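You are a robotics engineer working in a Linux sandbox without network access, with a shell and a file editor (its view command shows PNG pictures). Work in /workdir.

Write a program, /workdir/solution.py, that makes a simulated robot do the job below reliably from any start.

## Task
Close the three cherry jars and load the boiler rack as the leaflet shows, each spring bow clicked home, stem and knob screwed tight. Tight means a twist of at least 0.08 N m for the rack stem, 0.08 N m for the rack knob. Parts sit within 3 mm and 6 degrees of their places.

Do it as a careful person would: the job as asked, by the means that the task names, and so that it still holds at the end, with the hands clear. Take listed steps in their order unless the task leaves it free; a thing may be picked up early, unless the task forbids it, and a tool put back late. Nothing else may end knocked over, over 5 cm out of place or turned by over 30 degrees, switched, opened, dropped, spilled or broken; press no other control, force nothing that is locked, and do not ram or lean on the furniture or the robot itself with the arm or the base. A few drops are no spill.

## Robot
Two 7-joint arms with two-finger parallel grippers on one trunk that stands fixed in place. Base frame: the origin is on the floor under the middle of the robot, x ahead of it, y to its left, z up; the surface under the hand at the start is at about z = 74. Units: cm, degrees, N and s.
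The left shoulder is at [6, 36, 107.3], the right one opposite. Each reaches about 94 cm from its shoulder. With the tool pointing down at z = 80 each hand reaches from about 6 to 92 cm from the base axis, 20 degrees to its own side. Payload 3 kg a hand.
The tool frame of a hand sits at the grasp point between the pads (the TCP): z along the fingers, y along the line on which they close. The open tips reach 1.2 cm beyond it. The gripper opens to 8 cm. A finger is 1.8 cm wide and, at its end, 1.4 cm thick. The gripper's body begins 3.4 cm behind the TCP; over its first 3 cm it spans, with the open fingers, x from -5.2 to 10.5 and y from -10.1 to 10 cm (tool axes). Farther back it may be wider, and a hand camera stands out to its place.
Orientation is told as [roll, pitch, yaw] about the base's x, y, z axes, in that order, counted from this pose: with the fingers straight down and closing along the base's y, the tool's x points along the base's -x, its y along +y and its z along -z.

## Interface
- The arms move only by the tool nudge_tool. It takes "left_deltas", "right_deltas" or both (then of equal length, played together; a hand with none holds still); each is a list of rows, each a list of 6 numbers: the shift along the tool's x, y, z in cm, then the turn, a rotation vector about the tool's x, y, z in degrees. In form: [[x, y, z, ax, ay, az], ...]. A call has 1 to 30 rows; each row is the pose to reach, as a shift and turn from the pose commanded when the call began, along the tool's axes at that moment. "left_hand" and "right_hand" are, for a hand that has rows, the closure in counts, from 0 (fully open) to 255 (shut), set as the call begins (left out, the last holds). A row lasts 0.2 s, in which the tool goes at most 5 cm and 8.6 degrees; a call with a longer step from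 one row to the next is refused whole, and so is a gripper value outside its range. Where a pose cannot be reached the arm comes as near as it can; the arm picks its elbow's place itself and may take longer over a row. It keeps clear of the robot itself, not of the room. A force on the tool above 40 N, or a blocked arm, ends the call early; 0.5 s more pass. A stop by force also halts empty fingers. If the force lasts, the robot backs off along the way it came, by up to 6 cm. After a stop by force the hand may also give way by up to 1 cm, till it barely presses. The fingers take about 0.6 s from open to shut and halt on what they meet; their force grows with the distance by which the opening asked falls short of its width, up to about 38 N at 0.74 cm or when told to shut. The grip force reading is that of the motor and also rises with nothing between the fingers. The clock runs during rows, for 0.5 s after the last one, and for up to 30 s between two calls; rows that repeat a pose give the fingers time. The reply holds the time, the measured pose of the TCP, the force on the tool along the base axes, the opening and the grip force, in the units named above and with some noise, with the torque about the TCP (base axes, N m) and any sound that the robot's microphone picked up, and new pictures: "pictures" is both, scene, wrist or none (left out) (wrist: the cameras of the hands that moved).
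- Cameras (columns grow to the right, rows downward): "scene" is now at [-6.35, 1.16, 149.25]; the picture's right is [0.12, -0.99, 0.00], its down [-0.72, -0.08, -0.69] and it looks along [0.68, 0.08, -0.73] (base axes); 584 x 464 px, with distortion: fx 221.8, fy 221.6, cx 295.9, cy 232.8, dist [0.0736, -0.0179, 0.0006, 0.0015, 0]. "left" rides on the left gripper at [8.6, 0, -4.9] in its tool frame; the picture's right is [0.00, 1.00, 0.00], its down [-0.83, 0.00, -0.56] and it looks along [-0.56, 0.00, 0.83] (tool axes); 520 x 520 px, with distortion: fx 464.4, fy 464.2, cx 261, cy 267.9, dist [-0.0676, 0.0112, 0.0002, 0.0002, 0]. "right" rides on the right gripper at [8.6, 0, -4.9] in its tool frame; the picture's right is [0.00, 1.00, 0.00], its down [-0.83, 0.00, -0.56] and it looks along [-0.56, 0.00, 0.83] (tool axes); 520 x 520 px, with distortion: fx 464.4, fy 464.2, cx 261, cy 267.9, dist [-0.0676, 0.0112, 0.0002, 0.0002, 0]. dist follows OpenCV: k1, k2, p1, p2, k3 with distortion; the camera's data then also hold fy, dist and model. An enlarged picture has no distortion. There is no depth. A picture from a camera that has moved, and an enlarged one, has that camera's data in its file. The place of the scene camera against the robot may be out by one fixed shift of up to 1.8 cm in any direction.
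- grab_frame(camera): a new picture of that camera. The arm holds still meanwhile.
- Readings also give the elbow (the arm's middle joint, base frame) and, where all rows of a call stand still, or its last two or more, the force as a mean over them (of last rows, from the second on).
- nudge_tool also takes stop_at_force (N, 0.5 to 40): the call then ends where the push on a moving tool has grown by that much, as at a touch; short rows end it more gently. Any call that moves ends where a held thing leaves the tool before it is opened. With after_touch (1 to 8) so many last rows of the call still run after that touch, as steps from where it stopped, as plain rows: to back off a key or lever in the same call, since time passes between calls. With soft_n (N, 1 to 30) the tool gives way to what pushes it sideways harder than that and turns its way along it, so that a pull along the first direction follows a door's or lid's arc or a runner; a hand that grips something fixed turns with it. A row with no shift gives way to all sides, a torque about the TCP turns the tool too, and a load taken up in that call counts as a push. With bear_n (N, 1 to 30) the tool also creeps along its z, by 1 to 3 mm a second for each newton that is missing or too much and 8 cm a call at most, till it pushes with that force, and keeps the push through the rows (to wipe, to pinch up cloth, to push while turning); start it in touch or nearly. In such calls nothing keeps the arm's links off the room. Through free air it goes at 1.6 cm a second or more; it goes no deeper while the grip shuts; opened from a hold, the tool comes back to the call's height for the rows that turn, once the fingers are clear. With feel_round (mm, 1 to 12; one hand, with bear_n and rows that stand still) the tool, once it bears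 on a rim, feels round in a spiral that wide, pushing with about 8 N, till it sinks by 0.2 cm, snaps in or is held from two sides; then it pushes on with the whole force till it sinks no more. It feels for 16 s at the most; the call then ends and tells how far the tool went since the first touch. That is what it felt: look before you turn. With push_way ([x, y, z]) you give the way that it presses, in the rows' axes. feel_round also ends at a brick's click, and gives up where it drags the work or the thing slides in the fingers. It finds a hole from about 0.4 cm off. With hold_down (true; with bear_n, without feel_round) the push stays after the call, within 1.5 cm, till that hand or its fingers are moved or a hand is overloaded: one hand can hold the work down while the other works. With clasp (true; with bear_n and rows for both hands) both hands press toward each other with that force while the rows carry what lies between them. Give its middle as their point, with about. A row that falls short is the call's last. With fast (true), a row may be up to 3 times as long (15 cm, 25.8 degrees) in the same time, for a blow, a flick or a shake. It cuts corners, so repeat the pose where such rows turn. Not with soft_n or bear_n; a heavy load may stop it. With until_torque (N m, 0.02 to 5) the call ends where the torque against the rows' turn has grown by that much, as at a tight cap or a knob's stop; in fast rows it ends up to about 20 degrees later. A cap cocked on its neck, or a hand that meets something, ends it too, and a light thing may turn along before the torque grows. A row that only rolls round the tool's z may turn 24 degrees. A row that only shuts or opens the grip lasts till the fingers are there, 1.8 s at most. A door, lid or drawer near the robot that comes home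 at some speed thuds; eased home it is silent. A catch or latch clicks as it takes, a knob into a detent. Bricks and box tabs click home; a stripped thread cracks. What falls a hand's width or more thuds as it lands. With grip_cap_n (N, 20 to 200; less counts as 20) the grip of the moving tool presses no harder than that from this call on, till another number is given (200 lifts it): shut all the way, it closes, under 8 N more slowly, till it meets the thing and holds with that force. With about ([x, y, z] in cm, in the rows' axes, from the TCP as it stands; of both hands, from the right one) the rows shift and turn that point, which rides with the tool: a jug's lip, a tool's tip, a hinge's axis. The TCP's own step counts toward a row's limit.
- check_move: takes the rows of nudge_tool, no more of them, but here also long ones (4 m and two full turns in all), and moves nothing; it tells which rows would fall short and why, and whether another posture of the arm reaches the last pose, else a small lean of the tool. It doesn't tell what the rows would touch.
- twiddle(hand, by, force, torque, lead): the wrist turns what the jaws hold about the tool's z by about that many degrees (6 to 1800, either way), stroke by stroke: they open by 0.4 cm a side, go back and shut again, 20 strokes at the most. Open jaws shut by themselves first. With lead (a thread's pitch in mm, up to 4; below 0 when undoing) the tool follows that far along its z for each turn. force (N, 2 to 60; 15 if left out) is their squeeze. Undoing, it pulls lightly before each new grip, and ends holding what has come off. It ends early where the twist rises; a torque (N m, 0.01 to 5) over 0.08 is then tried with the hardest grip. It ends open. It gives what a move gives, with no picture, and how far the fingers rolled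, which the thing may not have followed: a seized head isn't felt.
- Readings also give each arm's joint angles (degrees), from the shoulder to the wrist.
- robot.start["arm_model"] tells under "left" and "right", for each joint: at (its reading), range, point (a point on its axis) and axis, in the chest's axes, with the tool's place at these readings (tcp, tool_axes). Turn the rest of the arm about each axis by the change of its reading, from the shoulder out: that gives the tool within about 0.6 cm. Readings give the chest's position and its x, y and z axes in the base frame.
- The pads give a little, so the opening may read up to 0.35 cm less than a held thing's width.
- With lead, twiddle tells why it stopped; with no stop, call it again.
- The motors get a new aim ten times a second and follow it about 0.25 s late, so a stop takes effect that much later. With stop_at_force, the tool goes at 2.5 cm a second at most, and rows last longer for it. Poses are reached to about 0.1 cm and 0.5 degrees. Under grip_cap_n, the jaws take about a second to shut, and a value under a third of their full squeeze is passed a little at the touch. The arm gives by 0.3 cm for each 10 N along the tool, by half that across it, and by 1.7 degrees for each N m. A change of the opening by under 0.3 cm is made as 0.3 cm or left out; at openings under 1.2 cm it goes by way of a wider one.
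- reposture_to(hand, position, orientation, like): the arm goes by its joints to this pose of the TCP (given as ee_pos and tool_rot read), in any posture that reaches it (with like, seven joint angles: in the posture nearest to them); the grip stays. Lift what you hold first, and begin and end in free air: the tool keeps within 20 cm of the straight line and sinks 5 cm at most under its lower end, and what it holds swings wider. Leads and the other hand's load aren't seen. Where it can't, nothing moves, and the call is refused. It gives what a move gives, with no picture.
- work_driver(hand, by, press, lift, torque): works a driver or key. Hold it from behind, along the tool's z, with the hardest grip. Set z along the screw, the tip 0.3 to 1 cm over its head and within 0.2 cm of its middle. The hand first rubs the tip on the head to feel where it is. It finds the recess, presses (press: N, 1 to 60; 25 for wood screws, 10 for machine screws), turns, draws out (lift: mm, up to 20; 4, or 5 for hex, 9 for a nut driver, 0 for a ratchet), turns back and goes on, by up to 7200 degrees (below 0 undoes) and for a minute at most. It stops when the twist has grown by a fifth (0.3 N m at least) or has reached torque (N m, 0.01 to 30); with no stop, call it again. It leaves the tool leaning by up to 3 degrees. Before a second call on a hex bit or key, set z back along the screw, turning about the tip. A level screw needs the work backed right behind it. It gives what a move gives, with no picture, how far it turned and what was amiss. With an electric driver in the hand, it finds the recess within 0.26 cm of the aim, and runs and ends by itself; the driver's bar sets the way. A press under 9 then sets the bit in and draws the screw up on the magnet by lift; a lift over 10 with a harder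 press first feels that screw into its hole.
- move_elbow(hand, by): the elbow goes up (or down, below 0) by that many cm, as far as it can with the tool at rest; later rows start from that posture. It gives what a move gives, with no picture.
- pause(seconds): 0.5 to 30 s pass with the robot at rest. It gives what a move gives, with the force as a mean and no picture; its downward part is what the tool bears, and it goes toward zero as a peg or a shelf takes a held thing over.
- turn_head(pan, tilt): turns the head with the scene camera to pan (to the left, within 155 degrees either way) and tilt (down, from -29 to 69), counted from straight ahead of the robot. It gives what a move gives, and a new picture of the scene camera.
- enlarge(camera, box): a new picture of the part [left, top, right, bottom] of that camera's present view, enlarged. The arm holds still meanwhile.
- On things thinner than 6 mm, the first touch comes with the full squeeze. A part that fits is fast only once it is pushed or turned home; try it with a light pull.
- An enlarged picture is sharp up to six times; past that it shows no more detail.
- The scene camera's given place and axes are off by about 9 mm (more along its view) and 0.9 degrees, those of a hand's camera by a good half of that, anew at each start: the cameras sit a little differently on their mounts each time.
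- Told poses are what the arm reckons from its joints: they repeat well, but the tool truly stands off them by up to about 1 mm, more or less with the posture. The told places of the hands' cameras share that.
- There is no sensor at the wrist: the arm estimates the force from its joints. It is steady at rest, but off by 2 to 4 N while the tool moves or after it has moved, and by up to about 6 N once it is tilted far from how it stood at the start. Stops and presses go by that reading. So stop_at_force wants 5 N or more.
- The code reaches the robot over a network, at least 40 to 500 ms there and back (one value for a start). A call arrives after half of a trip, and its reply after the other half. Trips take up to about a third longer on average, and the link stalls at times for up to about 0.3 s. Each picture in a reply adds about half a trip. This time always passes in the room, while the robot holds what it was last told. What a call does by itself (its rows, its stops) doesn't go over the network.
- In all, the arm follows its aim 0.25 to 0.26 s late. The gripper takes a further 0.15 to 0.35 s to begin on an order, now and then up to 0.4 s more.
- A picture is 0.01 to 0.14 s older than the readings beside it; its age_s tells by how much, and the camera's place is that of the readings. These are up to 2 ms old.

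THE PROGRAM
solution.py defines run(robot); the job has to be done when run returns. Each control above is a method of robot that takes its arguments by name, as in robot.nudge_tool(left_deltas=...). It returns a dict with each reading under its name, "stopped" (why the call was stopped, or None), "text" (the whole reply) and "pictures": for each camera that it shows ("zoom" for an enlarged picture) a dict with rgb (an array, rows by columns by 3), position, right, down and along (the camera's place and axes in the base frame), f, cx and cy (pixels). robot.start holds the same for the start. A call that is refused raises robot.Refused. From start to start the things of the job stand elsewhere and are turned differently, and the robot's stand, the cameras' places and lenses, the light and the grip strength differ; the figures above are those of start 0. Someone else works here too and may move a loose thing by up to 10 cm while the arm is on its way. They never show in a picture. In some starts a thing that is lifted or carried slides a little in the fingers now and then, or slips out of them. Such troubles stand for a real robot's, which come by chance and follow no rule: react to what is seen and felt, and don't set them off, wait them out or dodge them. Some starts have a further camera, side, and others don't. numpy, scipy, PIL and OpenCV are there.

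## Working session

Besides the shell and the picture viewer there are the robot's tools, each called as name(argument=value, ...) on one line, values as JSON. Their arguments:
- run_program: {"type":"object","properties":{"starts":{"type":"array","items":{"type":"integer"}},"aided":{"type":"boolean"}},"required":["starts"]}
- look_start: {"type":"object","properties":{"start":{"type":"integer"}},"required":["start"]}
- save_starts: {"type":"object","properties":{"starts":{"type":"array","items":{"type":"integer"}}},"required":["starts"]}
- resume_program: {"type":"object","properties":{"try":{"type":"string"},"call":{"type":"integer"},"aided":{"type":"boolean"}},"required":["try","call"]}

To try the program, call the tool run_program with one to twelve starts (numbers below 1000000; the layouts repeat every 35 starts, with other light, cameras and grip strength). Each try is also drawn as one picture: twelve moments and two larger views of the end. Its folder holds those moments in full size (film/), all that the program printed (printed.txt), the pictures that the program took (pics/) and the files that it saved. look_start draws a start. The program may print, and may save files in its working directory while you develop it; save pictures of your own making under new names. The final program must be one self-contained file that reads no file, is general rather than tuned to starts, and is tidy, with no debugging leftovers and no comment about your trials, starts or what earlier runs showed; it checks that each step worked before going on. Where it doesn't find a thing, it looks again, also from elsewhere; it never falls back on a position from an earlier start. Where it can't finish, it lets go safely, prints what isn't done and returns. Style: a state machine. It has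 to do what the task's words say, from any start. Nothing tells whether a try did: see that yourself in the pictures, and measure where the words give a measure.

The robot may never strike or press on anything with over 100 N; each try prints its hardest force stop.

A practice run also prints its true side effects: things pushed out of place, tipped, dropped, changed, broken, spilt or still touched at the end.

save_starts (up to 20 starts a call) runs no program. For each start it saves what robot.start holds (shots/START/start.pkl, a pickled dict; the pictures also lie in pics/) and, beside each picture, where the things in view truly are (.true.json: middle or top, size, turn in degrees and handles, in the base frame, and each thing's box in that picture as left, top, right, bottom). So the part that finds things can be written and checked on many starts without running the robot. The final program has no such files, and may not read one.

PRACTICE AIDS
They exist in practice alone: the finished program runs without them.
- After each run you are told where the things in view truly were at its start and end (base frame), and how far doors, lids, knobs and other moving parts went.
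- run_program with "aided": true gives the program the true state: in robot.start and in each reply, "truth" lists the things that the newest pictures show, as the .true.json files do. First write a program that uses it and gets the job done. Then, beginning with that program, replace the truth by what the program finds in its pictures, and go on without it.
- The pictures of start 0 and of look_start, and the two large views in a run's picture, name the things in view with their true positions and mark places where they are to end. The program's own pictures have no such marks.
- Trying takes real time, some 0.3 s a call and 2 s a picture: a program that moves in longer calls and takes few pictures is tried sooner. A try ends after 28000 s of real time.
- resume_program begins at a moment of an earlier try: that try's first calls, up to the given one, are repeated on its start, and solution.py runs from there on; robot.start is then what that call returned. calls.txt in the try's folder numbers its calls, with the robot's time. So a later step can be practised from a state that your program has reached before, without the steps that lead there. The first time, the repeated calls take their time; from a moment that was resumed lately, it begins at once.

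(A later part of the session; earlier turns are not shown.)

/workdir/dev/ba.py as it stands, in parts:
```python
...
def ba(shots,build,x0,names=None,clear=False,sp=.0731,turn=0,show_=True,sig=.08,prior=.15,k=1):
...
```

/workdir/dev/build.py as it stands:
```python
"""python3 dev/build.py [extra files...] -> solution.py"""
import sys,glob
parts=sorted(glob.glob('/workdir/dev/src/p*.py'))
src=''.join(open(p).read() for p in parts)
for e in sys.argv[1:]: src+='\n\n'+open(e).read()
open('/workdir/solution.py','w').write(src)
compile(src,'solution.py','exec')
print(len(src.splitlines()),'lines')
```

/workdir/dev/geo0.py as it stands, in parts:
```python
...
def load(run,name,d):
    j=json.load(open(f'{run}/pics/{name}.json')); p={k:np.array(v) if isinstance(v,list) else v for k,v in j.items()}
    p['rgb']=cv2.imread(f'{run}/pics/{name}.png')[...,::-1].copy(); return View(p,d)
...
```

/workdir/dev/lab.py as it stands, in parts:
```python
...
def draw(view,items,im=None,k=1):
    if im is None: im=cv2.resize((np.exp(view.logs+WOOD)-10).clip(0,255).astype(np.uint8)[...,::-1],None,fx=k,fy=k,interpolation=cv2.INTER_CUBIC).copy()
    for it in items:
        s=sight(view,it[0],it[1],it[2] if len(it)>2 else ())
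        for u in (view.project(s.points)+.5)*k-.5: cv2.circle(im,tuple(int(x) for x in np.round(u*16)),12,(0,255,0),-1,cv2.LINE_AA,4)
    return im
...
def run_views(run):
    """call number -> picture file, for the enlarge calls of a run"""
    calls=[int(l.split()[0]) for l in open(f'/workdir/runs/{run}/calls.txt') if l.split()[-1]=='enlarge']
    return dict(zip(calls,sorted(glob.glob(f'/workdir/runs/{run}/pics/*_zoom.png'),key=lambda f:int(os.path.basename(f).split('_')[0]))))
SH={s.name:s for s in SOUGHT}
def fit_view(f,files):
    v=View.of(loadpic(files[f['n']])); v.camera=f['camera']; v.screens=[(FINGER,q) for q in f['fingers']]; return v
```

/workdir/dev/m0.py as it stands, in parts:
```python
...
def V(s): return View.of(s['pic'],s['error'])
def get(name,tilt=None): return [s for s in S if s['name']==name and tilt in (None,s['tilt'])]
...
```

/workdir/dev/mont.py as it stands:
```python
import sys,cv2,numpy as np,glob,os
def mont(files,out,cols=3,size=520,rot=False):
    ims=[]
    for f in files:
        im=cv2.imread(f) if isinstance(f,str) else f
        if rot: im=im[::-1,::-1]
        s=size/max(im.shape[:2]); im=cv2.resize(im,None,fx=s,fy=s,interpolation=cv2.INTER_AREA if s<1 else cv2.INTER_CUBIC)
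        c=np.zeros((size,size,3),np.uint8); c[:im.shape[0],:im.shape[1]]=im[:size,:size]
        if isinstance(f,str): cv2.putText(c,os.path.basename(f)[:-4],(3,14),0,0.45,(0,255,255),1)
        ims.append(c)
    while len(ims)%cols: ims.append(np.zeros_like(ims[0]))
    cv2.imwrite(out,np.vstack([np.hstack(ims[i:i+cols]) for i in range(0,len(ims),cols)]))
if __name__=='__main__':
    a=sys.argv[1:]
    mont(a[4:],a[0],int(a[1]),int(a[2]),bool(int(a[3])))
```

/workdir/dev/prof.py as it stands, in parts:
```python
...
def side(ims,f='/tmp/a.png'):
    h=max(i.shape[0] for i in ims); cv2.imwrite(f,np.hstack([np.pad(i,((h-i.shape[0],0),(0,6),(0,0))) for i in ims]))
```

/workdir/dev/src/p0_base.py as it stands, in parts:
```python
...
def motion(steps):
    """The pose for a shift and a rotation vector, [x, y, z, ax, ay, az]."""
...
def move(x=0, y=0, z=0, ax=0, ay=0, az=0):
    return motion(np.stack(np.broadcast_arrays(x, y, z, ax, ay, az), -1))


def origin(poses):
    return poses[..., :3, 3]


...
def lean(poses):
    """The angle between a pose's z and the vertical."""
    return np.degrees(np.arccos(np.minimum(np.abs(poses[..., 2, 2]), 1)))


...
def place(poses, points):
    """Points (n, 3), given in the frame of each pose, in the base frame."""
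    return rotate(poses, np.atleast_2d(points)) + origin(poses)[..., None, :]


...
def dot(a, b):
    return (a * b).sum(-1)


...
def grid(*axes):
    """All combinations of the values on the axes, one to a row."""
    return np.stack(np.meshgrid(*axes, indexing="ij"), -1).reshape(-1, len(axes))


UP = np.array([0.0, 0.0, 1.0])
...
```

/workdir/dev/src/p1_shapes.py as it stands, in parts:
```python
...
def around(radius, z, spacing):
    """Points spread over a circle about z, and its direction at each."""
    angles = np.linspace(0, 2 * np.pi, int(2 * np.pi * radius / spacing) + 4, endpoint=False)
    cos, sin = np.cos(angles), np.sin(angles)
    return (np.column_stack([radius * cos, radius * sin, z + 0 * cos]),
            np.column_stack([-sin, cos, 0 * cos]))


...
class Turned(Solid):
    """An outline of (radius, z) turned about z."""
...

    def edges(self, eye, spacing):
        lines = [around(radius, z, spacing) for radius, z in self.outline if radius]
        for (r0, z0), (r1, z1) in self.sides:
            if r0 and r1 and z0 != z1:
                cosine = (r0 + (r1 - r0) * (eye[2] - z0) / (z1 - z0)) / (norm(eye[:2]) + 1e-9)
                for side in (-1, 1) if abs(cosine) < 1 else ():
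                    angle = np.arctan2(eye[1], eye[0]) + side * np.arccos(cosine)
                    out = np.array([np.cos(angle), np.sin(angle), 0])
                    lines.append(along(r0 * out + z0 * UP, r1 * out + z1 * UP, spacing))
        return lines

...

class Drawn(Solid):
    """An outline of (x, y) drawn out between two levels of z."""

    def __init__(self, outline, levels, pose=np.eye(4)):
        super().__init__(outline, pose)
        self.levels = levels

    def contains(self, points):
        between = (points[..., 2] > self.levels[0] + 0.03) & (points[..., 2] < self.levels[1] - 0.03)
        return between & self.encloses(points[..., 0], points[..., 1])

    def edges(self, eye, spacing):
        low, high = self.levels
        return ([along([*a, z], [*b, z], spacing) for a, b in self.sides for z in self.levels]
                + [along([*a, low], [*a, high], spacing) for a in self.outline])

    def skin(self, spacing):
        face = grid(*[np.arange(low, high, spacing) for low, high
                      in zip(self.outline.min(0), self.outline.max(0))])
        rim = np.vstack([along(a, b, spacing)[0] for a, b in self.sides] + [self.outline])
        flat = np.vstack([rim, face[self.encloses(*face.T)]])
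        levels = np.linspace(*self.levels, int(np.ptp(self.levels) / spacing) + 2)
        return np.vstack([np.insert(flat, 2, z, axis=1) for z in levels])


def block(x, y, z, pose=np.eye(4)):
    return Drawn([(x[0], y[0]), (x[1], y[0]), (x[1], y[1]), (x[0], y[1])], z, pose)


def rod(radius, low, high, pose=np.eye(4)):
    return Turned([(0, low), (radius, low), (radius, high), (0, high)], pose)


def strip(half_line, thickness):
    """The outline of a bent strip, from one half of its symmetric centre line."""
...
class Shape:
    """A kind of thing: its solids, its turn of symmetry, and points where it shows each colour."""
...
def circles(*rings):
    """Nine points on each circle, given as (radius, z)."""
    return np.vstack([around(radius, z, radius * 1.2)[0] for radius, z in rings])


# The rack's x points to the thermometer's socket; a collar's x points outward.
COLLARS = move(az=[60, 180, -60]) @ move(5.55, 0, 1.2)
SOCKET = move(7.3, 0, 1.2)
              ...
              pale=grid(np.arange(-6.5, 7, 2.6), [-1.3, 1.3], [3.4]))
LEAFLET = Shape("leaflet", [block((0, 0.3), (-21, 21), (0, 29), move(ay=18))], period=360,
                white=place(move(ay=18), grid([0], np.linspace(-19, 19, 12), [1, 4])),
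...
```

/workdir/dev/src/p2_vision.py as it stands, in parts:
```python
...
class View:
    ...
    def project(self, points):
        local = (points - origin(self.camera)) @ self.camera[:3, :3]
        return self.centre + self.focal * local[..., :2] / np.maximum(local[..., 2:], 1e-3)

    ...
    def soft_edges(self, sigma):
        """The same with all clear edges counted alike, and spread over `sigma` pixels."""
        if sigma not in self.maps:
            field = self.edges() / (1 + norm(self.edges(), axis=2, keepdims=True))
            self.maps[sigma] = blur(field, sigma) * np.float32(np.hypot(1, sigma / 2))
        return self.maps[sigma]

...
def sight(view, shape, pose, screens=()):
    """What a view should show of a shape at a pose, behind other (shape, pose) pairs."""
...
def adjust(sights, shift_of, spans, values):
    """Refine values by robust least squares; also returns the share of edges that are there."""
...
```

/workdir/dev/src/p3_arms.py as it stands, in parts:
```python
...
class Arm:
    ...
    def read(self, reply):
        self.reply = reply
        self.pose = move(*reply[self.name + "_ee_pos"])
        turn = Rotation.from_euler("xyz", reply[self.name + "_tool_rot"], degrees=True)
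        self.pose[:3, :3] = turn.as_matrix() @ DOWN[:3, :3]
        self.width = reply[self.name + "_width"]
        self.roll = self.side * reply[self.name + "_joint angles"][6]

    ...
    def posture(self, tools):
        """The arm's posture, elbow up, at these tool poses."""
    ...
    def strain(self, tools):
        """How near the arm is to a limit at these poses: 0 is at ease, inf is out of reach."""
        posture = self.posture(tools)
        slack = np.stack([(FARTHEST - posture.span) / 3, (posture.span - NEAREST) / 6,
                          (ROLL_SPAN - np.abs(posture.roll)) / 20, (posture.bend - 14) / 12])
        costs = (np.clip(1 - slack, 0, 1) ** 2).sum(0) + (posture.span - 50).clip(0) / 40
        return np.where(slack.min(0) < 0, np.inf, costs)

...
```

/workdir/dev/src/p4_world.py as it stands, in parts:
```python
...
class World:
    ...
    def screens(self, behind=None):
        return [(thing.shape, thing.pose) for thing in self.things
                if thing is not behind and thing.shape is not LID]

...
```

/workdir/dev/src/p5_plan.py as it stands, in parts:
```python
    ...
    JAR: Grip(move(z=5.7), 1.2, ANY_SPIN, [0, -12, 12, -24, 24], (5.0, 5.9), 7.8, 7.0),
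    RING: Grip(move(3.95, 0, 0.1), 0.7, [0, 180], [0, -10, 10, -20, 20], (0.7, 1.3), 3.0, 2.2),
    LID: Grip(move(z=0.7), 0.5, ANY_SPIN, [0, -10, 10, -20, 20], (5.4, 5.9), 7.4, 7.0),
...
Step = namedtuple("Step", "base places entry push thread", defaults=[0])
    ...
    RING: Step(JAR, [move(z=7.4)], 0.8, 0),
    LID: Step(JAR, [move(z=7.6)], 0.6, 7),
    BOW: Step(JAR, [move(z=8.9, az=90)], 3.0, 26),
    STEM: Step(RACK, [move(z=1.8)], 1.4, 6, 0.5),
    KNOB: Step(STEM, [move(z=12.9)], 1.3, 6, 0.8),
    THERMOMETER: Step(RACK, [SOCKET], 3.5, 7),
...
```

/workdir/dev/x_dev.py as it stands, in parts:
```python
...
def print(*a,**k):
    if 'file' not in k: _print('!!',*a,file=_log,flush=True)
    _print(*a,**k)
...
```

View /tmp/a.png

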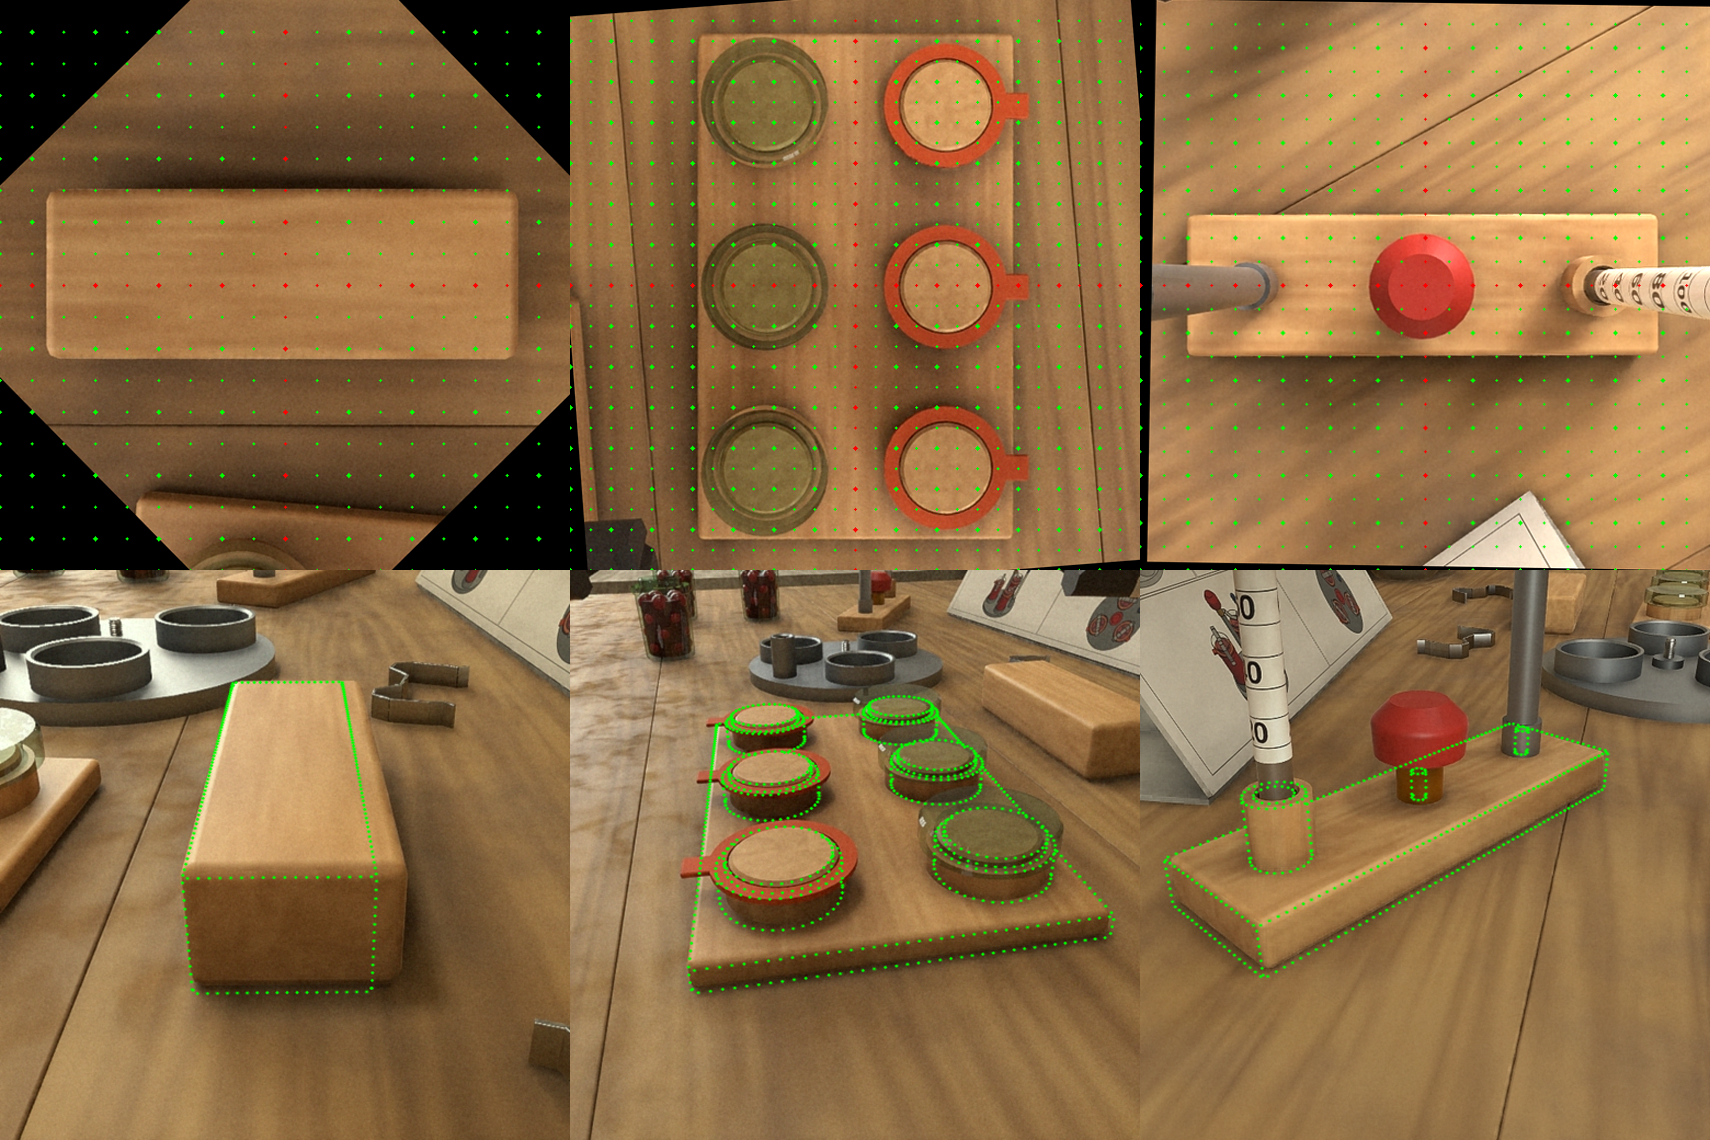

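```bash
cd /workdir; python3 - <<'E'
p='dev/src/p1_shapes.py'; s=open(p).read()
def rep(a,b):
    global s
    assert a in s,a
    s=s.replace(a,b)
rep('''        lines = [around(radius, z, spacing) for radius, z in self.outline if radius]
        for (r0''','''        lines = [self.rim(index, eye, spacing) for index in np.flatnonzero(self.outline[:, 0])]
        for (r0''')
rep('''    def edges(self, eye, spacing):
        lines = [self.rim(''','''    def rim(self, index, eye, spacing):
        return around(*self.outline[index], spacing)

    def edges(self, eye, spacing):
        lines = [self.rim(''')
rep('''class Drawn(Solid):''','''class Glass(Turned):
    """A turned body that hides nothing, and shows an edge only where its wall curves out of sight."""

    def contains(self, points):
        return np.zeros(points.shape[:-1], bool)

    def rim(self, index, eye, spacing):
        points, ways = super().rim(index, eye, spacing)
        facing = [dot(np.cross(ways, UP) * (b - a)[1] - UP * (b - a)[0], eye - points) > 0
                  for a, b in (self.sides[index - 1], self.sides[index])]
        return points[facing[0] != facing[1]], ways[facing[0] != facing[1]]


class Drawn(Solid):''')
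a=s.index("COLLARS = "); b=s.index("LEAFLET = ")
s=s[:a]+'''COLLARS = move(az=[60, 180, -60]) @ move(5.6, 0, 1.2)
SOCKET = move(7.3, 0, 1.2)
RACK = Shape("rack", [
    rod(9.2, 0, 1.2), rod(1.1, 1.2, 1.8),
    Turned([(0, 1.8), (0.4, 1.8), (0.4, 3.05), (0.3, 3.2), (0, 3.2)]),
    Turned([(1.05, 0), (1.05, 3.5), (0.825, 3.5), (0.675, 3.35), (0.675, 0)], SOCKET),
    *[Turned([(3.05, 0), (3.05, 1.6), (2.83, 1.6), (2.68, 1.45), (2.68, 0)], collar)
      for collar in COLLARS]],
    period=360, grey=circles((8.3, 1.2), (4, 1.2)))
JAR = Shape("jar", [
    Glass([(0, 0), (2.5, 0), (2.7, 6.5), (2.9, 6.73), (2.9, 7.4), (2.14, 7.4), (2.14, 8.08),
           (2.02, 8.2), (1.83, 8.2), (1.83, 7.4), (2.38, 6.5), (0, 6.5)]),
    Turned([(0, 0.47), (2.22, 0.47), (2.32, 6.1), (0, 6.1)])],
    red=circles((1.5, 5.5), (1.5, 3.5)))
RING = Shape("ring", [
    Turned([(2.22, 0), (2.9, 0), (2.9, 0.25), (2.22, 0.25)]),
    block((2.7, 3.9), (-0.6, 0.6), (0, 0.25))],
    period=360, orange=np.vstack([circles((2.55, 0.25)), grid([3.2, 3.6], [-0.3, 0.3], [0.25])]))
LID = Shape("lid", [
    Glass([(2.35, 0), (2.9, 0), (2.9, 1.05), (2.75, 1.2), (0, 1.2), (0, 0.63), (2.22, 0.63),
           (2.22, 0.13)])],
    green=circles((0.8, 0.6), (2, 0.6)))
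# A bow's origin is the middle of the flat that presses on the lid; its feet point down.
BOW_LINE = np.array([(0.89, 0), (2.0, 1.1), (2.89, 1.0), (3.35, 0.11), (3.25, -1.79),
                     (3.07, -2.46), (3.41, -2.98)])
BOW = Shape("bow", [Drawn(strip(BOW_LINE, 0.16), (-0.59, 0.59), move(ax=90))], period=180,
            dark=np.array([(side * x, 0, z) for x, z in BOW_LINE[:6] for side in (-1, 1)]),
            wood=np.vstack([grid([-5, 5], [0], [-2, 1]), grid([-1, 1], [0], [-2.5, 2.8])]))
STEM = Shape("stem", [
    Turned([(0, 0), (0.95, 0), (0.95, 1.6), (0.75, 1.7), (0.75, 13), (0.4, 13), (0.4, 14.05),
            (0.3, 14.2), (0, 14.2)])],
    dull=grid([0], [0], np.arange(0.5, 13)))
KNOB = Shape("knob", [
    Turned([(0, 0), (1, 0), (1, 1.5), (1.9, 2), (1.98, 3.3), (1.2, 4.2), (0, 4.2)])],
    red=circles((1.3, 3.2)))
THERMOMETER = Shape("thermometer", [
    Turned([(0, 0), (0.61, 0), (0.61, 15), (0.75, 15), (0.75, 16.2), (0.55, 16.4), (0, 16.4)])],
    blue=grid([0], [0], [15.2, 15.6, 16]), white=grid([0], [0], np.arange(4.0, 14)))

# Fixtures, with the places of the parts on them.
RING_STANDS = move(4.4, [-8.5, 0, 8.5], 2.4)
LID_STANDS = move(-4.4, [-8.5, 0, 8.5], 2.4)
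TRAY = Shape("tray", [
    block((-7.75, 7.75), (-12.4, 12.4), (0, 1.2)),
    *[Turned([(0, -1.2), (radius, -1.2), (radius, 0), (2.13, 0), (2.13, 0.25), (1.98, 0.4),
              (0, 0.4)], stand)
      for radius, stands in ((2.4, RING_STANDS), (2.55, LID_STANDS)) for stand in stands]],
    period=360)
PEGS = move([-7, 0, 7], 0, 2)
HOLDER = Shape("holder", [
    block((-9.95, 9.95), (-2.95, 2.95), (0, 2)), rod(0.3, 0, 1.2, PEGS[0]),
    rod(0.3, 0, 1.2, PEGS[1]), Turned([(1.2, 0), (1.2, 2.5), (0.7, 2.5), (0.7, 0)], PEGS[2])],
    period=360)
SADDLES = move([-4.8, 0, 4.8], 0, 3.6, az=90)
STAND = Shape("bow stand", [block((-7.4, 7.4), (-2.65, 2.65), (0, 3.5))], period=180,
              pale=grid(np.arange(-6.5, 7, 2.6), [-1.3, 1.3], [3.5]))
'''+s[b:]
open(p,'w').write(s)
p='dev/src/p4_world.py'; s=open(p).read()
rep('''        return [(thing.shape, thing.pose) for thing in self.things
                if thing is not behind and thing.shape is not LID]''','''        return [(thing.shape, thing.pose) for thing in self.things if thing is not behind]''')
open(p,'w').write(s)
p='dev/src/p5_plan.py'; s=open(p).read()
rep("LID: Step(JAR, [move(z=7.6)]","LID: Step(JAR, [move(z=7.65)]"); rep("[move(z=8.9, az=90)]","[move(z=8.93, az=90)]"); rep("KNOB: Step(STEM, [move(z=12.9)], 1.3","KNOB: Step(STEM, [move(z=13)], 1.2")
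rep("move(3.95, 0, 0.1)","move(3.95, 0, 0.12)")
open(p,'w').write(s)
p='dev/src/p3_arms.py'; s=open(p).read()
rep("(posture.bend - 14) / 12","(posture.bend - 20) / 18")
open(p,'w').write(s)
E
cat > /tmp/m2.py <<'E'
exec(open('/workdir/dev/ba.py').read())
box=lambda x:[block((-x[0],x[0]),(-x[1],x[1]),(0,x[2]))]
S_=[dict(s,pose=s['pose']@move(-.1,.37)) for s in get('stand')]
a=ba(S_,box,[7.4,2.65,3.5],'x y z',turn=2,sp=.2)
def tray(x): return box(x)+[Turned([(0,-1.2),(r,-1.2),(r,0),(2.13,0),(2.13,.25),(1.98,.4),(0,.4)],move(sx*x[3],y*x[4],2.4)) for sx,r in ((1,2.4),(-1,2.55)) for y in (-1,0,1)]
b=ba(get('tray'),tray,[7.75,12.4,1.2,4.4,8.5],'x y z px py',turn=2,sp=.2)
c=ba(get('holder'),box,[9.95,2.95,2],'x y z',turn=2,sp=.2)
T=pickle.load(open('/workdir/shots/12/start.pkl','rb')); print([ (t['centre'],t['size'],t['yaw']) for t in json.load(open(glob.glob('/workdir/shots/12/**/*scene*.true.json',recursive=True)[0]))  if 'bow' in t['name']] if 1 else '')
E
python3 /tmp/m2.py 2>&1 | tail -8; cat > dev/x_nominal.py <<'E'
# data gathering: in-hand fits are logged but not applied
_m2=World.measure
def measure2(self,view,thing,*a,**k):
    before=thing.pose; ok=_m2(self,view,thing,*a,**k)
    if isinstance(thing.carrier,Arm): thing.pose=before; return True
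    return ok
World.measure=measure2
E
python3 dev/build.py dev/x_dev.py dev/x_nominal.py; cat /tmp/t2.py | head -30
```

```text
  shifts [-0.03  0.07  0.03  0.03] [-0.07  0.02  0.03 -0.03] [-0.04  0.05 -0.04 -0.1 ]
x=9.927±0.03 y=2.975±0.01 z=1.979±0.03
  shifts [-0.07 -0.09 -0.02  0.14] [ 0.08 -0.13  0.03  0.17] [ 0.21 -0.12  0.07  0.25]
Traceback (most recent call last):
  File "/tmp/m2.py", line 8, in <module>
    T=pickle.load(open('/workdir/shots/12/start.pkl','rb')); print([ (t['centre'],t['size'],t['yaw']) for t in json.load(open(glob.glob('/workdir/shots/12/**/*scene*.true.json',recursive=True)[0]))  if 'bow' in t['name']] if 1 else '')
                                                                                                                                                                                                                   ~^^^^^^^^
TypeError: string indices must be integers, not 'str'
1667 lines
exec(open('/workdir/dev/lab.py').read())
for s in map(int,sys.argv[1:]):
    o=load_survey(s); views=[View.of(p) for p in o['tiles']]
    t=time.time(); V=View.from_above(views,(20,-75),(150,85)); W=World(); W.discover(V,(24,-65),(112,72),4)
    rack=true_pose(o['truth'][0]); d=origin(rack-W.all(RACK)[0].pose)
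    errs=[]
    for th in W.things:
        T=[true_pose(u) for u in o['truth'] if NAMES.get(u['name']) is th.shape]
        if T: errs.append(min(norm(origin(p-th.pose)-d) for p in T))
    print(s,'%.1fs'%(time.time()-t),'missing',[sh.name for sh in SOUGHT if W.missing(sh)],'shift',d,'errs',np.round(errs,1))
    cv2.imwrite(f'/tmp/s{s}.png',np.ascontiguousarray(np.rot90(draw(V,[(th.shape,th.pose,W.screens(th)) for th in W.things])))[150:850])
```

```bash
cd /workdir; python3 /tmp/m2.py 2>&1 | head -4 | cut -c1-150; python3 - <<'E'
import json,glob
j=json.load(open(glob.glob('/workdir/shots/12/**/*scene*.true.json',recursive=True)[0]))
print(j.keys()); L=[v for v in j.values() if isinstance(v,list)][0]
for t in L:
    if 'bow' in t['name']: print(t)
E
python3 /tmp/t2.py 0 4 9 12 15 18
```

```text
x=7.436±0.02 y=2.682±0.01 z=3.338±0.04
  shifts [-0.    0.01  0.07 -0.06] [0.04 0.02 0.01 0.25] [ 0.03  0.2   0.05 -0.31]
x=7.745±0.01 y=12.451±0.02 z=1.066±0.02 px=4.255±0.01 py=8.487±0.01
  shifts [-0.03  0.07  0.03  0.03] [-0.07  0.02  0.03 -0.03] [-0.04  0.05 -0.04 -0.1 ]
dict_keys(['time_s', 'things'])
{'name': 'spring bow', 'centre': [78.2, -14.8, 76.7], 'size': [6.9, 1.2, 4.2], 'yaw': -6.0, 'tilt': 0, 'foot_top_z': [74.6, 78.8], 'box': [297, 174, 300, 189]}
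{'name': 'spring bow', 'centre': [36.7, -24.0, 74.6], 'size': [6.9, 1.2, 4.2], 'yaw': -114.0, 'tilt': 90, 'foot_top_z': [74.0, 75.2], 'box': [326, 244, 345, 258]}
{'name': 'spring bow', 'centre': [88.3, -18.5, 74.6], 'size': [6.9, 1.2, 4.2], 'yaw': 98.0, 'tilt': 90, 'foot_top_z': [74.0, 75.2], 'box': [296, 167, 310, 174]}
0 12.8s missing [] shift [ 2.35 -1.53  0.  ] errs [0.  1.3 0.7 0.7 0.7 0.7 0.8 0.8 0.6 0.4 0.9 0.9 0.7 1.3 1.2 0.7]
4 12.3s missing [] shift [2.7  1.14 0.  ] errs [0.  1.2 0.6 0.4 0.6 1.  1.6 1.1 1.  0.9 0.8 0.9 1.1 0.5 0.8 0.3]
9 12.1s missing [] shift [0.71 1.41 0.  ] errs [0.  2.  1.1 0.9 0.9 1.2 0.6 0.9 0.8 0.5 0.9 0.6 0.7 0.7 0.5 0.7]
12 10.8s missing ['bowl', 'jar', 'bow'] shift [-0.78 -1.67  0.  ] errs [0.  0.4 0.2 0.2 0.3 0.4 0.3 0.2 0.1 0.3 0.3 0.1 0.2 0.1]
15 11.9s missing [] shift [ 4.64 -1.17  0.  ] errs [0.  1.2 0.7 0.5 1.7 0.5 1.2 1.2 1.1 0.9 0.9 0.7 1.2 1.5 0.8 1.4]
18 11.1s missing [] shift [ 2.72 -0.2   0.  ] errs [0.  0.6 0.3 0.5 0.2 0.9 0.6 0.3 0.3 0.4 0.5 0.6 0.4 1.  0.3 1.1]
```

```bash
cd /workdir; sed -i 's/move(4.4, \[/move(4.25, [/; s/move(-4.4, \[/move(-4.25, [/; s/0, 3.6, az=90)/0, 3.63, az=90)/; s/block((-7.4, 7.4), (-2.65, 2.65), (0, 3.5))/block((-7.45, 7.45), (-2.7, 2.7), (0, 3.45))/' dev/src/p1_shapes.py; python3 dev/build.py dev/x_dev.py dev/x_nominal.py
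```

```text
1667 lines
```

run_program(starts=[0], aided=true)

```text
start 0: the program ran to its end; ended at 609 s after 290 calls; force stops 0; side effects: jar bow is still touched; picture: runs/027_start0/film.png
truly, at the start (base frame, cm): boiler rack middle [57.9, 3.7, 76.3], turned 179.0 degrees; cherry jar middle [42.1, 38.7, 78.1], turned -177.0 degrees; rubber ring middle [47.9, -14.9, 76.5], turned 175.0 degrees; glass lid middle [56.8, -15.7, 77.0], turned -95.0 degrees; cherry jar middle [41.5, 15.7, 78.1], turned -62.0 degrees; rubber ring middle [47.2, -23.4, 76.5], turned 175.0 degrees; glass lid middle [56.1, -24.1, 77.0], turned -95.0 degrees; cherry jar middle [53.3, 35.5, 78.1], turned -82.0 degrees; rubber ring middle [46.5, -31.9, 76.5], turned 175.0 degrees; glass lid middle [55.4, -32.6, 77.0], turned -95.0 degrees; boiler thermometer middle [72.4, 37.5, 84.2], turned -119.0 degrees; spring bow middle [71.2, -37.6, 74.6], turned 117.0 degrees; spring bow middle [74.9, -2.1, 74.6], turned -107.0 degrees; spring bow middle [77.6, -26.1, 74.6], turned 42.0 degrees; rack stem middle [65.6, 25.3, 83.1], turned -119.0 degrees; rack knob middle [69.0, 31.4, 78.1], turned -119.0 degrees
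truly, at the end (base frame, cm): boiler rack middle [57.9, 3.7, 76.3], turned 179.0 degrees; cherry jar middle [62.9, 6.3, 79.3], turned -133.0 degrees; rubber ring middle [57.9, -2.3, 82.7], turned -90.0 degrees; glass lid middle [53.2, 6.5, 83.4], turned 119.0 degrees; cherry jar middle [58.0, -1.8, 79.3], turned -100.0 degrees; rubber ring middle [52.8, 6.8, 82.7], turned 149.0 degrees; cherry jar middle [53.2, 6.5, 79.3], turned 180.0 degrees; rubber ring middle [63.3, 6.5, 82.7], turned 30.0 degrees; glass lid middle [57.9, -1.8, 83.4], turned -16.0 degrees; boiler thermometer middle [72.4, 37.5, 84.2], turned -119.0 degrees; spring bow middle [29.0, -72.7, 113.5], turned 32.0 degrees; spring bow middle [74.9, -2.1, 74.6], turned -107.0 degrees; spring bow middle [77.6, -26.1, 74.6], turned 42.0 degrees; rack stem middle [65.6, 25.3, 83.1], turned -119.0 degrees; rack knob middle [69.0, 31.4, 78.1], turned -119.0 degrees
hand_over: the left arm fell short
recover: the left arm fell short
recover: the left arm fell short
recover: the left arm fell short
recover: the left arm fell short
recover: the left arm fell short
recover: the left arm fell short
recover: the left arm fell short
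recover: the left arm fell short
Not in place: 3 x bow, 1 x stem, 1 x knob, 1 x thermometer.
```

```bash
cd /workdir; cat > dev/lg.sh <<'E'
#!/bin/bash
# compact view of a log
sed -E 's/(left|right) hand out of reach, approached as far as the arm can/SHORT/; s/stopped in row ([0-9]+) \((left|right) hand\): the force on the tool changed by as much as was asked.*/TOUCH r\1/; s/nudge_tool //; s/ q= / /; s/ +/ /g; s/\[ /[/g; s/ \]/]/g; s/moved=/mv/; s/0\.([0-9])/.\1/g' "$@" | cut -c1-210
E
chmod +x dev/lg.sh; dev/lg.sh runs/027_start0/log.txt | grep -E "calib |held|TOUCH|SHORT|PLAN|elbow|hand_over|FAIL" | head -70
```

```text
 calib [.4 .03 .12 -.33 -.03 .04] misfit .007 err=[.04 0. .05] dyaw=.2 tilt=.0/0
 calib [.16 -.09 .82 -.44 .01 .13] misfit .011 err=[.06 .02 .05] dyaw=.0 tilt=.0/0
 PLAN jar at [41.44 15.63 74.] right cost=1.0 tilt=0 roll=-101 
 [59] elbow right off [12.39 11. 4.08] roll 25 -> [4.67 3.38 .47] 9 moved [-.02 .03 .01 0. 0. -0.]
 [71] held jar ok sup=.50 sh=.48 mv[.19 -.13 -.01] err=[.15 -.15 .01] tilt=1.7/0
 [74] held jar ok sup=.50 sh=.48 mv[.14 -.14 .05] err=[.13 -.07 .07] tilt=1.6/1
 PLAN jar at [53.24 35.46 74.] left cost=2.2 tilt=12 roll=45 
 [82] elbow left off [11.23 -9.53 3.15] roll -22 -> [5.18 -3.76 .55] -10 moved [-.03 -.04 .02 0. .1 0.]
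 [93] held jar ok sup=.36 sh=.60 mv[-.15 -.78 -.08] err=[-.06 -.46 -.09] tilt=5.9/0
 [96] held jar ok sup=.41 sh=.58 mv[-.16 -.77 .16] err=[-.07 -.38 .11] tilt=6.2/0
 [98] left p=[53.16, 6.54, 81.07] F=[.8, 1.4, -1.5] w=5.29 TOUCH r16
 PLAN jar at [42.09 38.69 74.] left cost=2.1 tilt=12 roll=43 
 [113] held jar ok sup=.35 sh=.58 mv[.47 .51 .14] err=[.21 .2 .11] tilt=5.4/0
 [116] held jar ok sup=.39 sh=.57 mv[.44 .44 .33] err=[.19 .14 .35] tilt=5.4/0
 PLAN ring at [48.41 -14.94 76.4] left cost=3.0 tilt=0 roll=-87 
 [134] elbow left off [-1.83 -8.93 4.59] roll -28 -> [-3.42 -2.54 .58] -9 moved [-.01 .04 -.03 0. -0. .1]
 [136] held ring ok sup=.76 sh=.98 mv[-.1 .08 .12] err=[0. -.05 -0.] dyaw=.0 tilt=1.6/2
 [139] held ring ok sup=.72 sh=.98 mv[-.09 .08 .12] err=[-.04 -.08 -.04] dyaw=-.0 tilt=1.4/1
 PLAN ring at [47.72 -23.42 76.4] left cost=3.2 tilt=0 roll=-82 
 [156] held ring ok sup=.81 sh=.95 mv[.08 .06 .07] err=[-.02 -.01 -.07] dyaw=.7 tilt=1.3/1
 [159] held ring ok sup=.81 sh=.95 mv[.08 .06 .06] err=[-.01 -0. -.05] dyaw=.5 tilt=1.3/1
 PLAN ring at [46.98 -31.9 76.4] left cost=3.6 tilt=0 roll=-78 
 [177] held ring ok sup=.79 sh=.98 mv[.06 -.08 .05] err=[.04 -.09 -0.] dyaw=.3 tilt=1.5/2
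 [180] held ring ok sup=.82 sh=.95 mv[.06 -.08 .04] err=[.01 -.05 -.06] dyaw=.5 tilt=1.4/1
 PLAN lid at [56.46 -15.93 76.4] left cost=.9 tilt=0 roll=41 
 [198] held lid ok sup=.80 sh=.83 mv[.03 .01 0.] err=[-.03 -.03 .05] tilt=.2/0
 [201] held lid ok sup=.76 sh=.83 mv[.03 .02 0.] err=[-.05 0. -.01] tilt=.2/0
 [203] left p=[53.23, 6.51, 84.24] F=[-.1, 2.1, .7] w=5.66 TOUCH r10
 PLAN lid at [56.02 -24.16 76.4] left cost=1.4 tilt=0 roll=46 
 [219] held lid ok sup=.71 sh=.84 mv[-.07 -.05 -0.] err=[.02 -.08 .04] tilt=.4/1
 [222] held lid ok sup=.70 sh=.84 mv[-.05 -.04 -.01] err=[.01 -.03 .01] tilt=.4/0
 PLAN lid at [55.11 -32.49 76.4] right cost=2.5 tilt=10 roll=-30 
 [240] held lid ok sup=.73 sh=.69 mv[.05 -.01 -.02] err=[.05 .01 .01] tilt=.2/0
 [243] held lid ok sup=.73 sh=.70 mv[.05 -.02 -.01] err=[.04 -.01 .05] tilt=.3/0
 [245] right p=[57.89, -1.61, 84.34] F=[-.8, .9, -.2] w=5.7 TOUCH r11
 PLAN bow at [72. -37.13 74.6] right cost=.4 tilt=0 roll=-16 handover
[258] t=535.1 hand_over
 [263] elbow left off [12.07 -1.46 3.76] roll -24 -> [4.39 -3.07 .48] -8 moved [-0. -.02 .02 0. -0. 0.]
 [266] left p=[47.96, -3.3, 112.25] F=[-1.2, 1.4, 1.3] w=7.96 q=[8.4, 56.5, 83.0, 65.4, -6.8, 138.1, -163.7] {'SHORT': 'row 15 (row 15: the arm would meet the other arm; short by 1.0 cm and 3.0 degrees)'}
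!! hand_over: the left arm fell short
 [268] left p=[48.04, -4.33, 113.4] F=[-1.1, 2.0, -.9] w=7.96 q=[12.7, 56.2, 81.2, 59.8, -62.1, 139.8, -165.9] {'SHORT': 'row 3 (row 3: the arm would meet the other arm; short by 1.0 cm and .0 degrees)'}
 [270] left p=[48.05, -4.42, 113.49] F=[-.3, 3.3, -1.6] w=7.96 q=[13.1, 56.2, 81.0, 59.2, -62.2, 14.0, -166.2] {'SHORT': 'row 1 (row 1: the arm would meet the other arm; short by .7 cm and .0 degrees)'}
 [272] left p=[48.05, -4.42, 113.5] F=[-.4, 3.3, -1.4] w=7.96 q=[13.1, 56.2, 81.0, 59.2, -62.2, 14.0, -166.2] {'SHORT': 'row 1 (row 1: the arm would meet the other arm; short by .8 cm and .0 degrees)'}
 [274] left p=[48.05, -4.42, 113.5] F=[-.4, 3.2, -1.3] w=7.96 q=[13.1, 56.2, 81.0, 59.2, -62.2, 14.0, -166.2] {'SHORT': 'row 1 (row 1: the arm would meet the other arm; short by .8 cm and .0 degrees)'}
 [276] left p=[48.05, -4.42, 113.5] F=[-.4, 3.2, -1.3] w=7.96 q=[13.1, 56.2, 81.0, 59.2, -62.2, 14.0, -166.2] {'SHORT': 'row 1 (row 1: the arm would meet the other arm; short by .8 cm and .0 degrees)'}
 [278] left p=[48.05, -4.42, 113.5] F=[-.3, 3.1, -1.3] w=7.96 q=[13.1, 56.2, 81.0, 59.2, -62.2, 14.0, -166.2] {'SHORT': 'row 1 (row 1: the arm would meet the other arm; short by .8 cm and .0 degrees)'}
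 [280] left p=[48.05, -4.42, 113.5] F=[-.4, 3.2, -1.4] w=7.96 q=[13.1, 56.2, 81.0, 59.2, -62.2, 14.0, -166.2] {'SHORT': 'row 1 (row 1: the arm would meet the other arm; short by .8 cm and .0 degrees)'}
 [282] left p=[48.05, -4.42, 113.5] F=[-.2, 3.2, -1.5] w=7.96 q=[13.1, 56.2, 81.0, 59.2, -62.2, 14.0, -166.2] {'SHORT': 'row 1 (row 1: the arm would meet the other arm; short by .8 cm and .0 degrees)'}
 [283] move_elbow left p=[48.05, -4.42, 113.5] F=[-.4, 3.3, -1.5] w=7.96 q=[13.1, 56.2, 81.0, 59.2, -62.2, 14.0, -166.2] {'SHORT': 'row 1'}
 [283] elbow left off [-9.57 -4.58 6.19] roll -22 -> [-9.57 -4.58 6.19] -22 moved [-0. 0. 0. -0. 0. 0.]
```

```bash
cd /workdir; cat > /tmp/o1.py <<'E'
exec(open('/workdir/dev/lab.py').read())
F=pickle.load(open('runs/027_start0/fits.pkl','rb')); files=run_views('027_start0')
ims=[]
for f in F:
    if f.get('held') and f['n'] in (71,93):
        v=fit_view(f,files); sc=[(SH[a],b) for a,b in f['screens']]
        ims.append(draw(v,[(JAR,f['guess'],sc)],k=1.65)[300:,100:760]); 
        e=v.soft_edges(1.5); im=cv2.cvtColor(cv2.resize((norm(v.edges(),axis=2)/(1+norm(v.edges(),axis=2))*255).astype(np.uint8),None,fx=1.65,fy=1.65),cv2.COLOR_GRAY2BGR)
        ims.append(draw(v,[(JAR,f['pose'],sc)],im=im,k=1.65)[300:,100:760])
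cv2.imwrite('/tmp/a.png',np.vstack([np.hstack(ims[:2]),np.hstack(ims[2:])]))
E
python3 /tmp/o1.py
```

```text
(no output)
```

View /tmp/a.png

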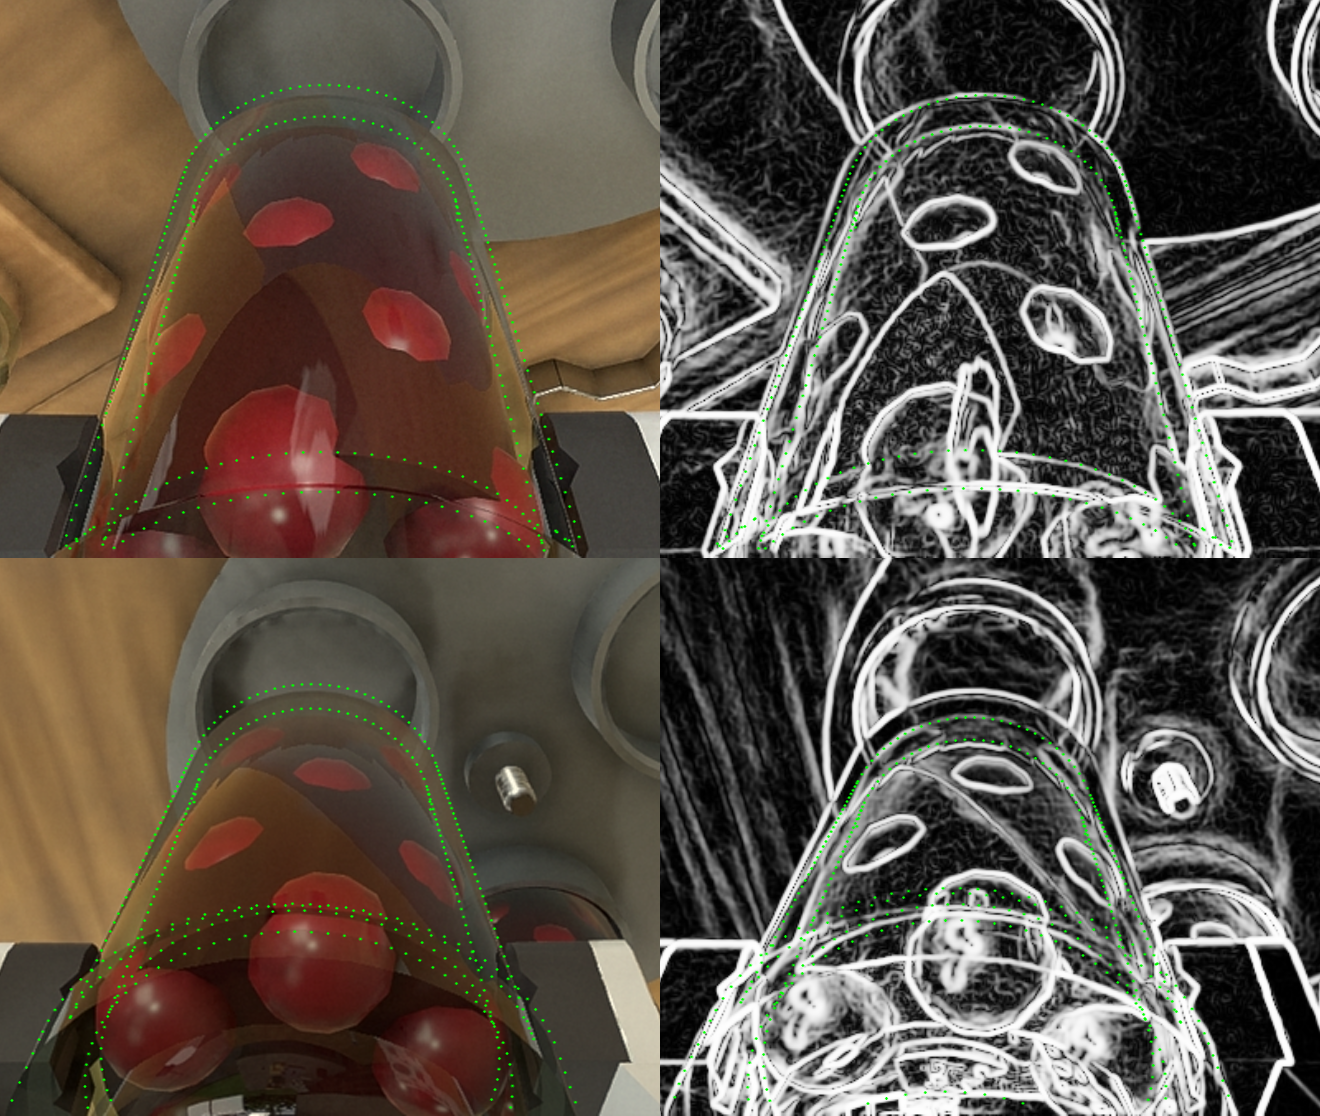

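```bash
cd /workdir; cat > /tmp/o1.py <<'E'
exec(open('/workdir/dev/lab.py').read())
F=pickle.load(open('runs/027_start0/fits.pkl','rb')); files=run_views('027_start0')
for f in F:
    if f.get('shape')=='jar' and f['n']<125 and f['n']>55:
        v=fit_view(f,files); sc=[(SH[a],b) for a,b in f['screens']]
        pv=f['pivot'] if f['held'] else move(*origin(f['guess'])); g=f['guess'] if f['held'] else f['pose']
        t=min([t for t in f['truth'] if 'jar' in t['name']],key=lambda t:norm(t['centre']-origin(g)))
        so=lambda x,_=None: pv@motion(x)@inv(pv)
        x=np.zeros(6); sp=np.array([.5,.5,.5,3,3,0])
        if f['held']:
            best=[]
            for ty in (-2,-1,0,1,2):
                x=np.array([0,0,0,0,ty,0.]); x,s=adjust([sight(v,JAR,g,sc)],so,sp,x); best.append((s,x))
            s,x=max(best,key=lambda e:e[0])
        else: x,s=adjust([sight(v,JAR,g,sc)],so,sp,x)
        print(f['n'],f['held'],x,'%.2f'%s,'nominal-truth',place(g,[0,0,4.1])[0]-t['centre'],t['tilt'],t['foot_top_z'],'%.2f'%lean(g), 'tool x',pv[:3,0])
E
python3 /tmp/o1.py
```

```text
57 False [ 0.04  0.01 -0.11  0.07  0.07 -0.  ] 0.65 nominal-truth [-0.01 -0.01 -0.  ] 0 [74.0, 82.2] 0.00 tool x [1. 0. 0.]
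62 False [ 0.06 -0.   -0.02 -0.05 -0.49  0.  ] 0.59 nominal-truth [ 0.03 -0.07 -0.01] 0 [74.0, 82.2] 0.00 tool x [1. 0. 0.]
64 False [ 0.05  0.01 -0.    0.08 -0.39 -0.  ] 0.56 nominal-truth [ 0.01 -0.08 -0.  ] 0 [74.0, 82.2] 0.00 tool x [1. 0. 0.]
71 True [-0.04 -0.03  0.02 -0.29 -1.86 -0.  ] 0.51 nominal-truth [ 0.07 -0.04  0.03] 0 [80.6, 88.8] 0.17 tool x [-0.79  0.62 -0.  ]
74 True [-0.01 -0.04 -0.04  0.17 -1.67  0.  ] 0.52 nominal-truth [ 0.1  -0.01  0.03] 1 [77.6, 85.9] 0.36 tool x [-0.79  0.62  0.  ]
80 False [ 0.03 -0.07 -0.02 -0.56 -0.19  0.  ] 0.53 nominal-truth [-0.03  0.05  0.04] 0 [75.2, 83.4] 1.12 tool x [1. 0. 0.]
84 False [ 0.04 -0.01 -0.02 -0.04 -0.36 -0.  ] 0.61 nominal-truth [-0.01 -0.05 -0.02] 0 [74.0, 82.2] 0.00 tool x [1. 0. 0.]
86 False [ 0.04 -0.   -0.01 -0.   -0.37 -0.  ] 0.60 nominal-truth [ 0.04 -0.06 -0.03] 0 [74.0, 82.2] 0.00 tool x [1. 0. 0.]
93 True [ 0.05  0.   -0.12 -0.12 -1.01 -0.  ] 0.54 nominal-truth [ 0.03 -0.09  0.01] 0 [80.6, 88.9] 0.16 tool x [0.14 0.97 0.21]
96 True [ 0.03  0.01 -0.09 -0.07 -0.89 -0.  ] 0.51 nominal-truth [ 0.01 -0.04 -0.02] 0 [77.6, 85.8] 0.13 tool x [0.14 0.97 0.21]
102 False [-0.06 -0.15 -0.04 -1.16  0.49 -0.  ] 0.61 nominal-truth [0.02 0.   0.03] 0 [75.2, 83.4] 1.31 tool x [1. 0. 0.]
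104 False [ 0.04  0.01 -0.03  0.12 -0.25 -0.  ] 0.65 nominal-truth [ 0.03 -0.02 -0.02] 0 [74.0, 82.2] 0.00 tool x [1. 0. 0.]
106 False [ 0.04  0.   -0.    0.04 -0.35 -0.  ] 0.66 nominal-truth [ 0.05 -0.01 -0.01] 0 [74.0, 82.2] 0.00 tool x [1. 0. 0.]
113 True [ 0.01 -0.   -0.05  0.02 -0.74 -0.  ] 0.49 nominal-truth [ 0.01 -0.01 -0.01] 0 [80.6, 88.8] 0.24 tool x [-0.7  -0.68  0.21]
116 True [ 0.   -0.   -0.04  0.06 -0.72  0.  ] 0.48 nominal-truth [ 0.02 -0.01  0.04] 0 [77.6, 85.9] 0.23 tool x [-0.7  -0.68  0.21]
122 False [ 0.09  0.   -0.01  0.05 -0.81  0.  ] 0.59 nominal-truth [-0.07  0.01 -0.01] 0 [75.2, 83.4] 1.22 tool x [1. 0. 0.]
```

```bash
cd /workdir; cat > /tmp/m1.py <<'E'
exec(open('/workdir/dev/m0.py').read())
ims=[]
for t,d in ((-45,[-.07,.02,.1]),(-25,[-.01,.03,.01]),(0,[0,.06,.01])):
    s=get('jar',t)[0]; P=move(*d)@s['pose']; v=V(s); im=draw(v,[(JAR,P)],k=3); u=v.project(place(P,circles((2.8,-.1),(2.8,1))))*3
    a,b=u.min(0).clip(0).astype(int),u.max(0).astype(int); ims.append((im[a[1]:b[1],a[0]:b[0]][::-1,::-1]*1.4).clip(0,255).astype(np.uint8))
side([ims[0],ims[2]])
E
python3 /tmp/m1.py
```

```text
(no output)
```

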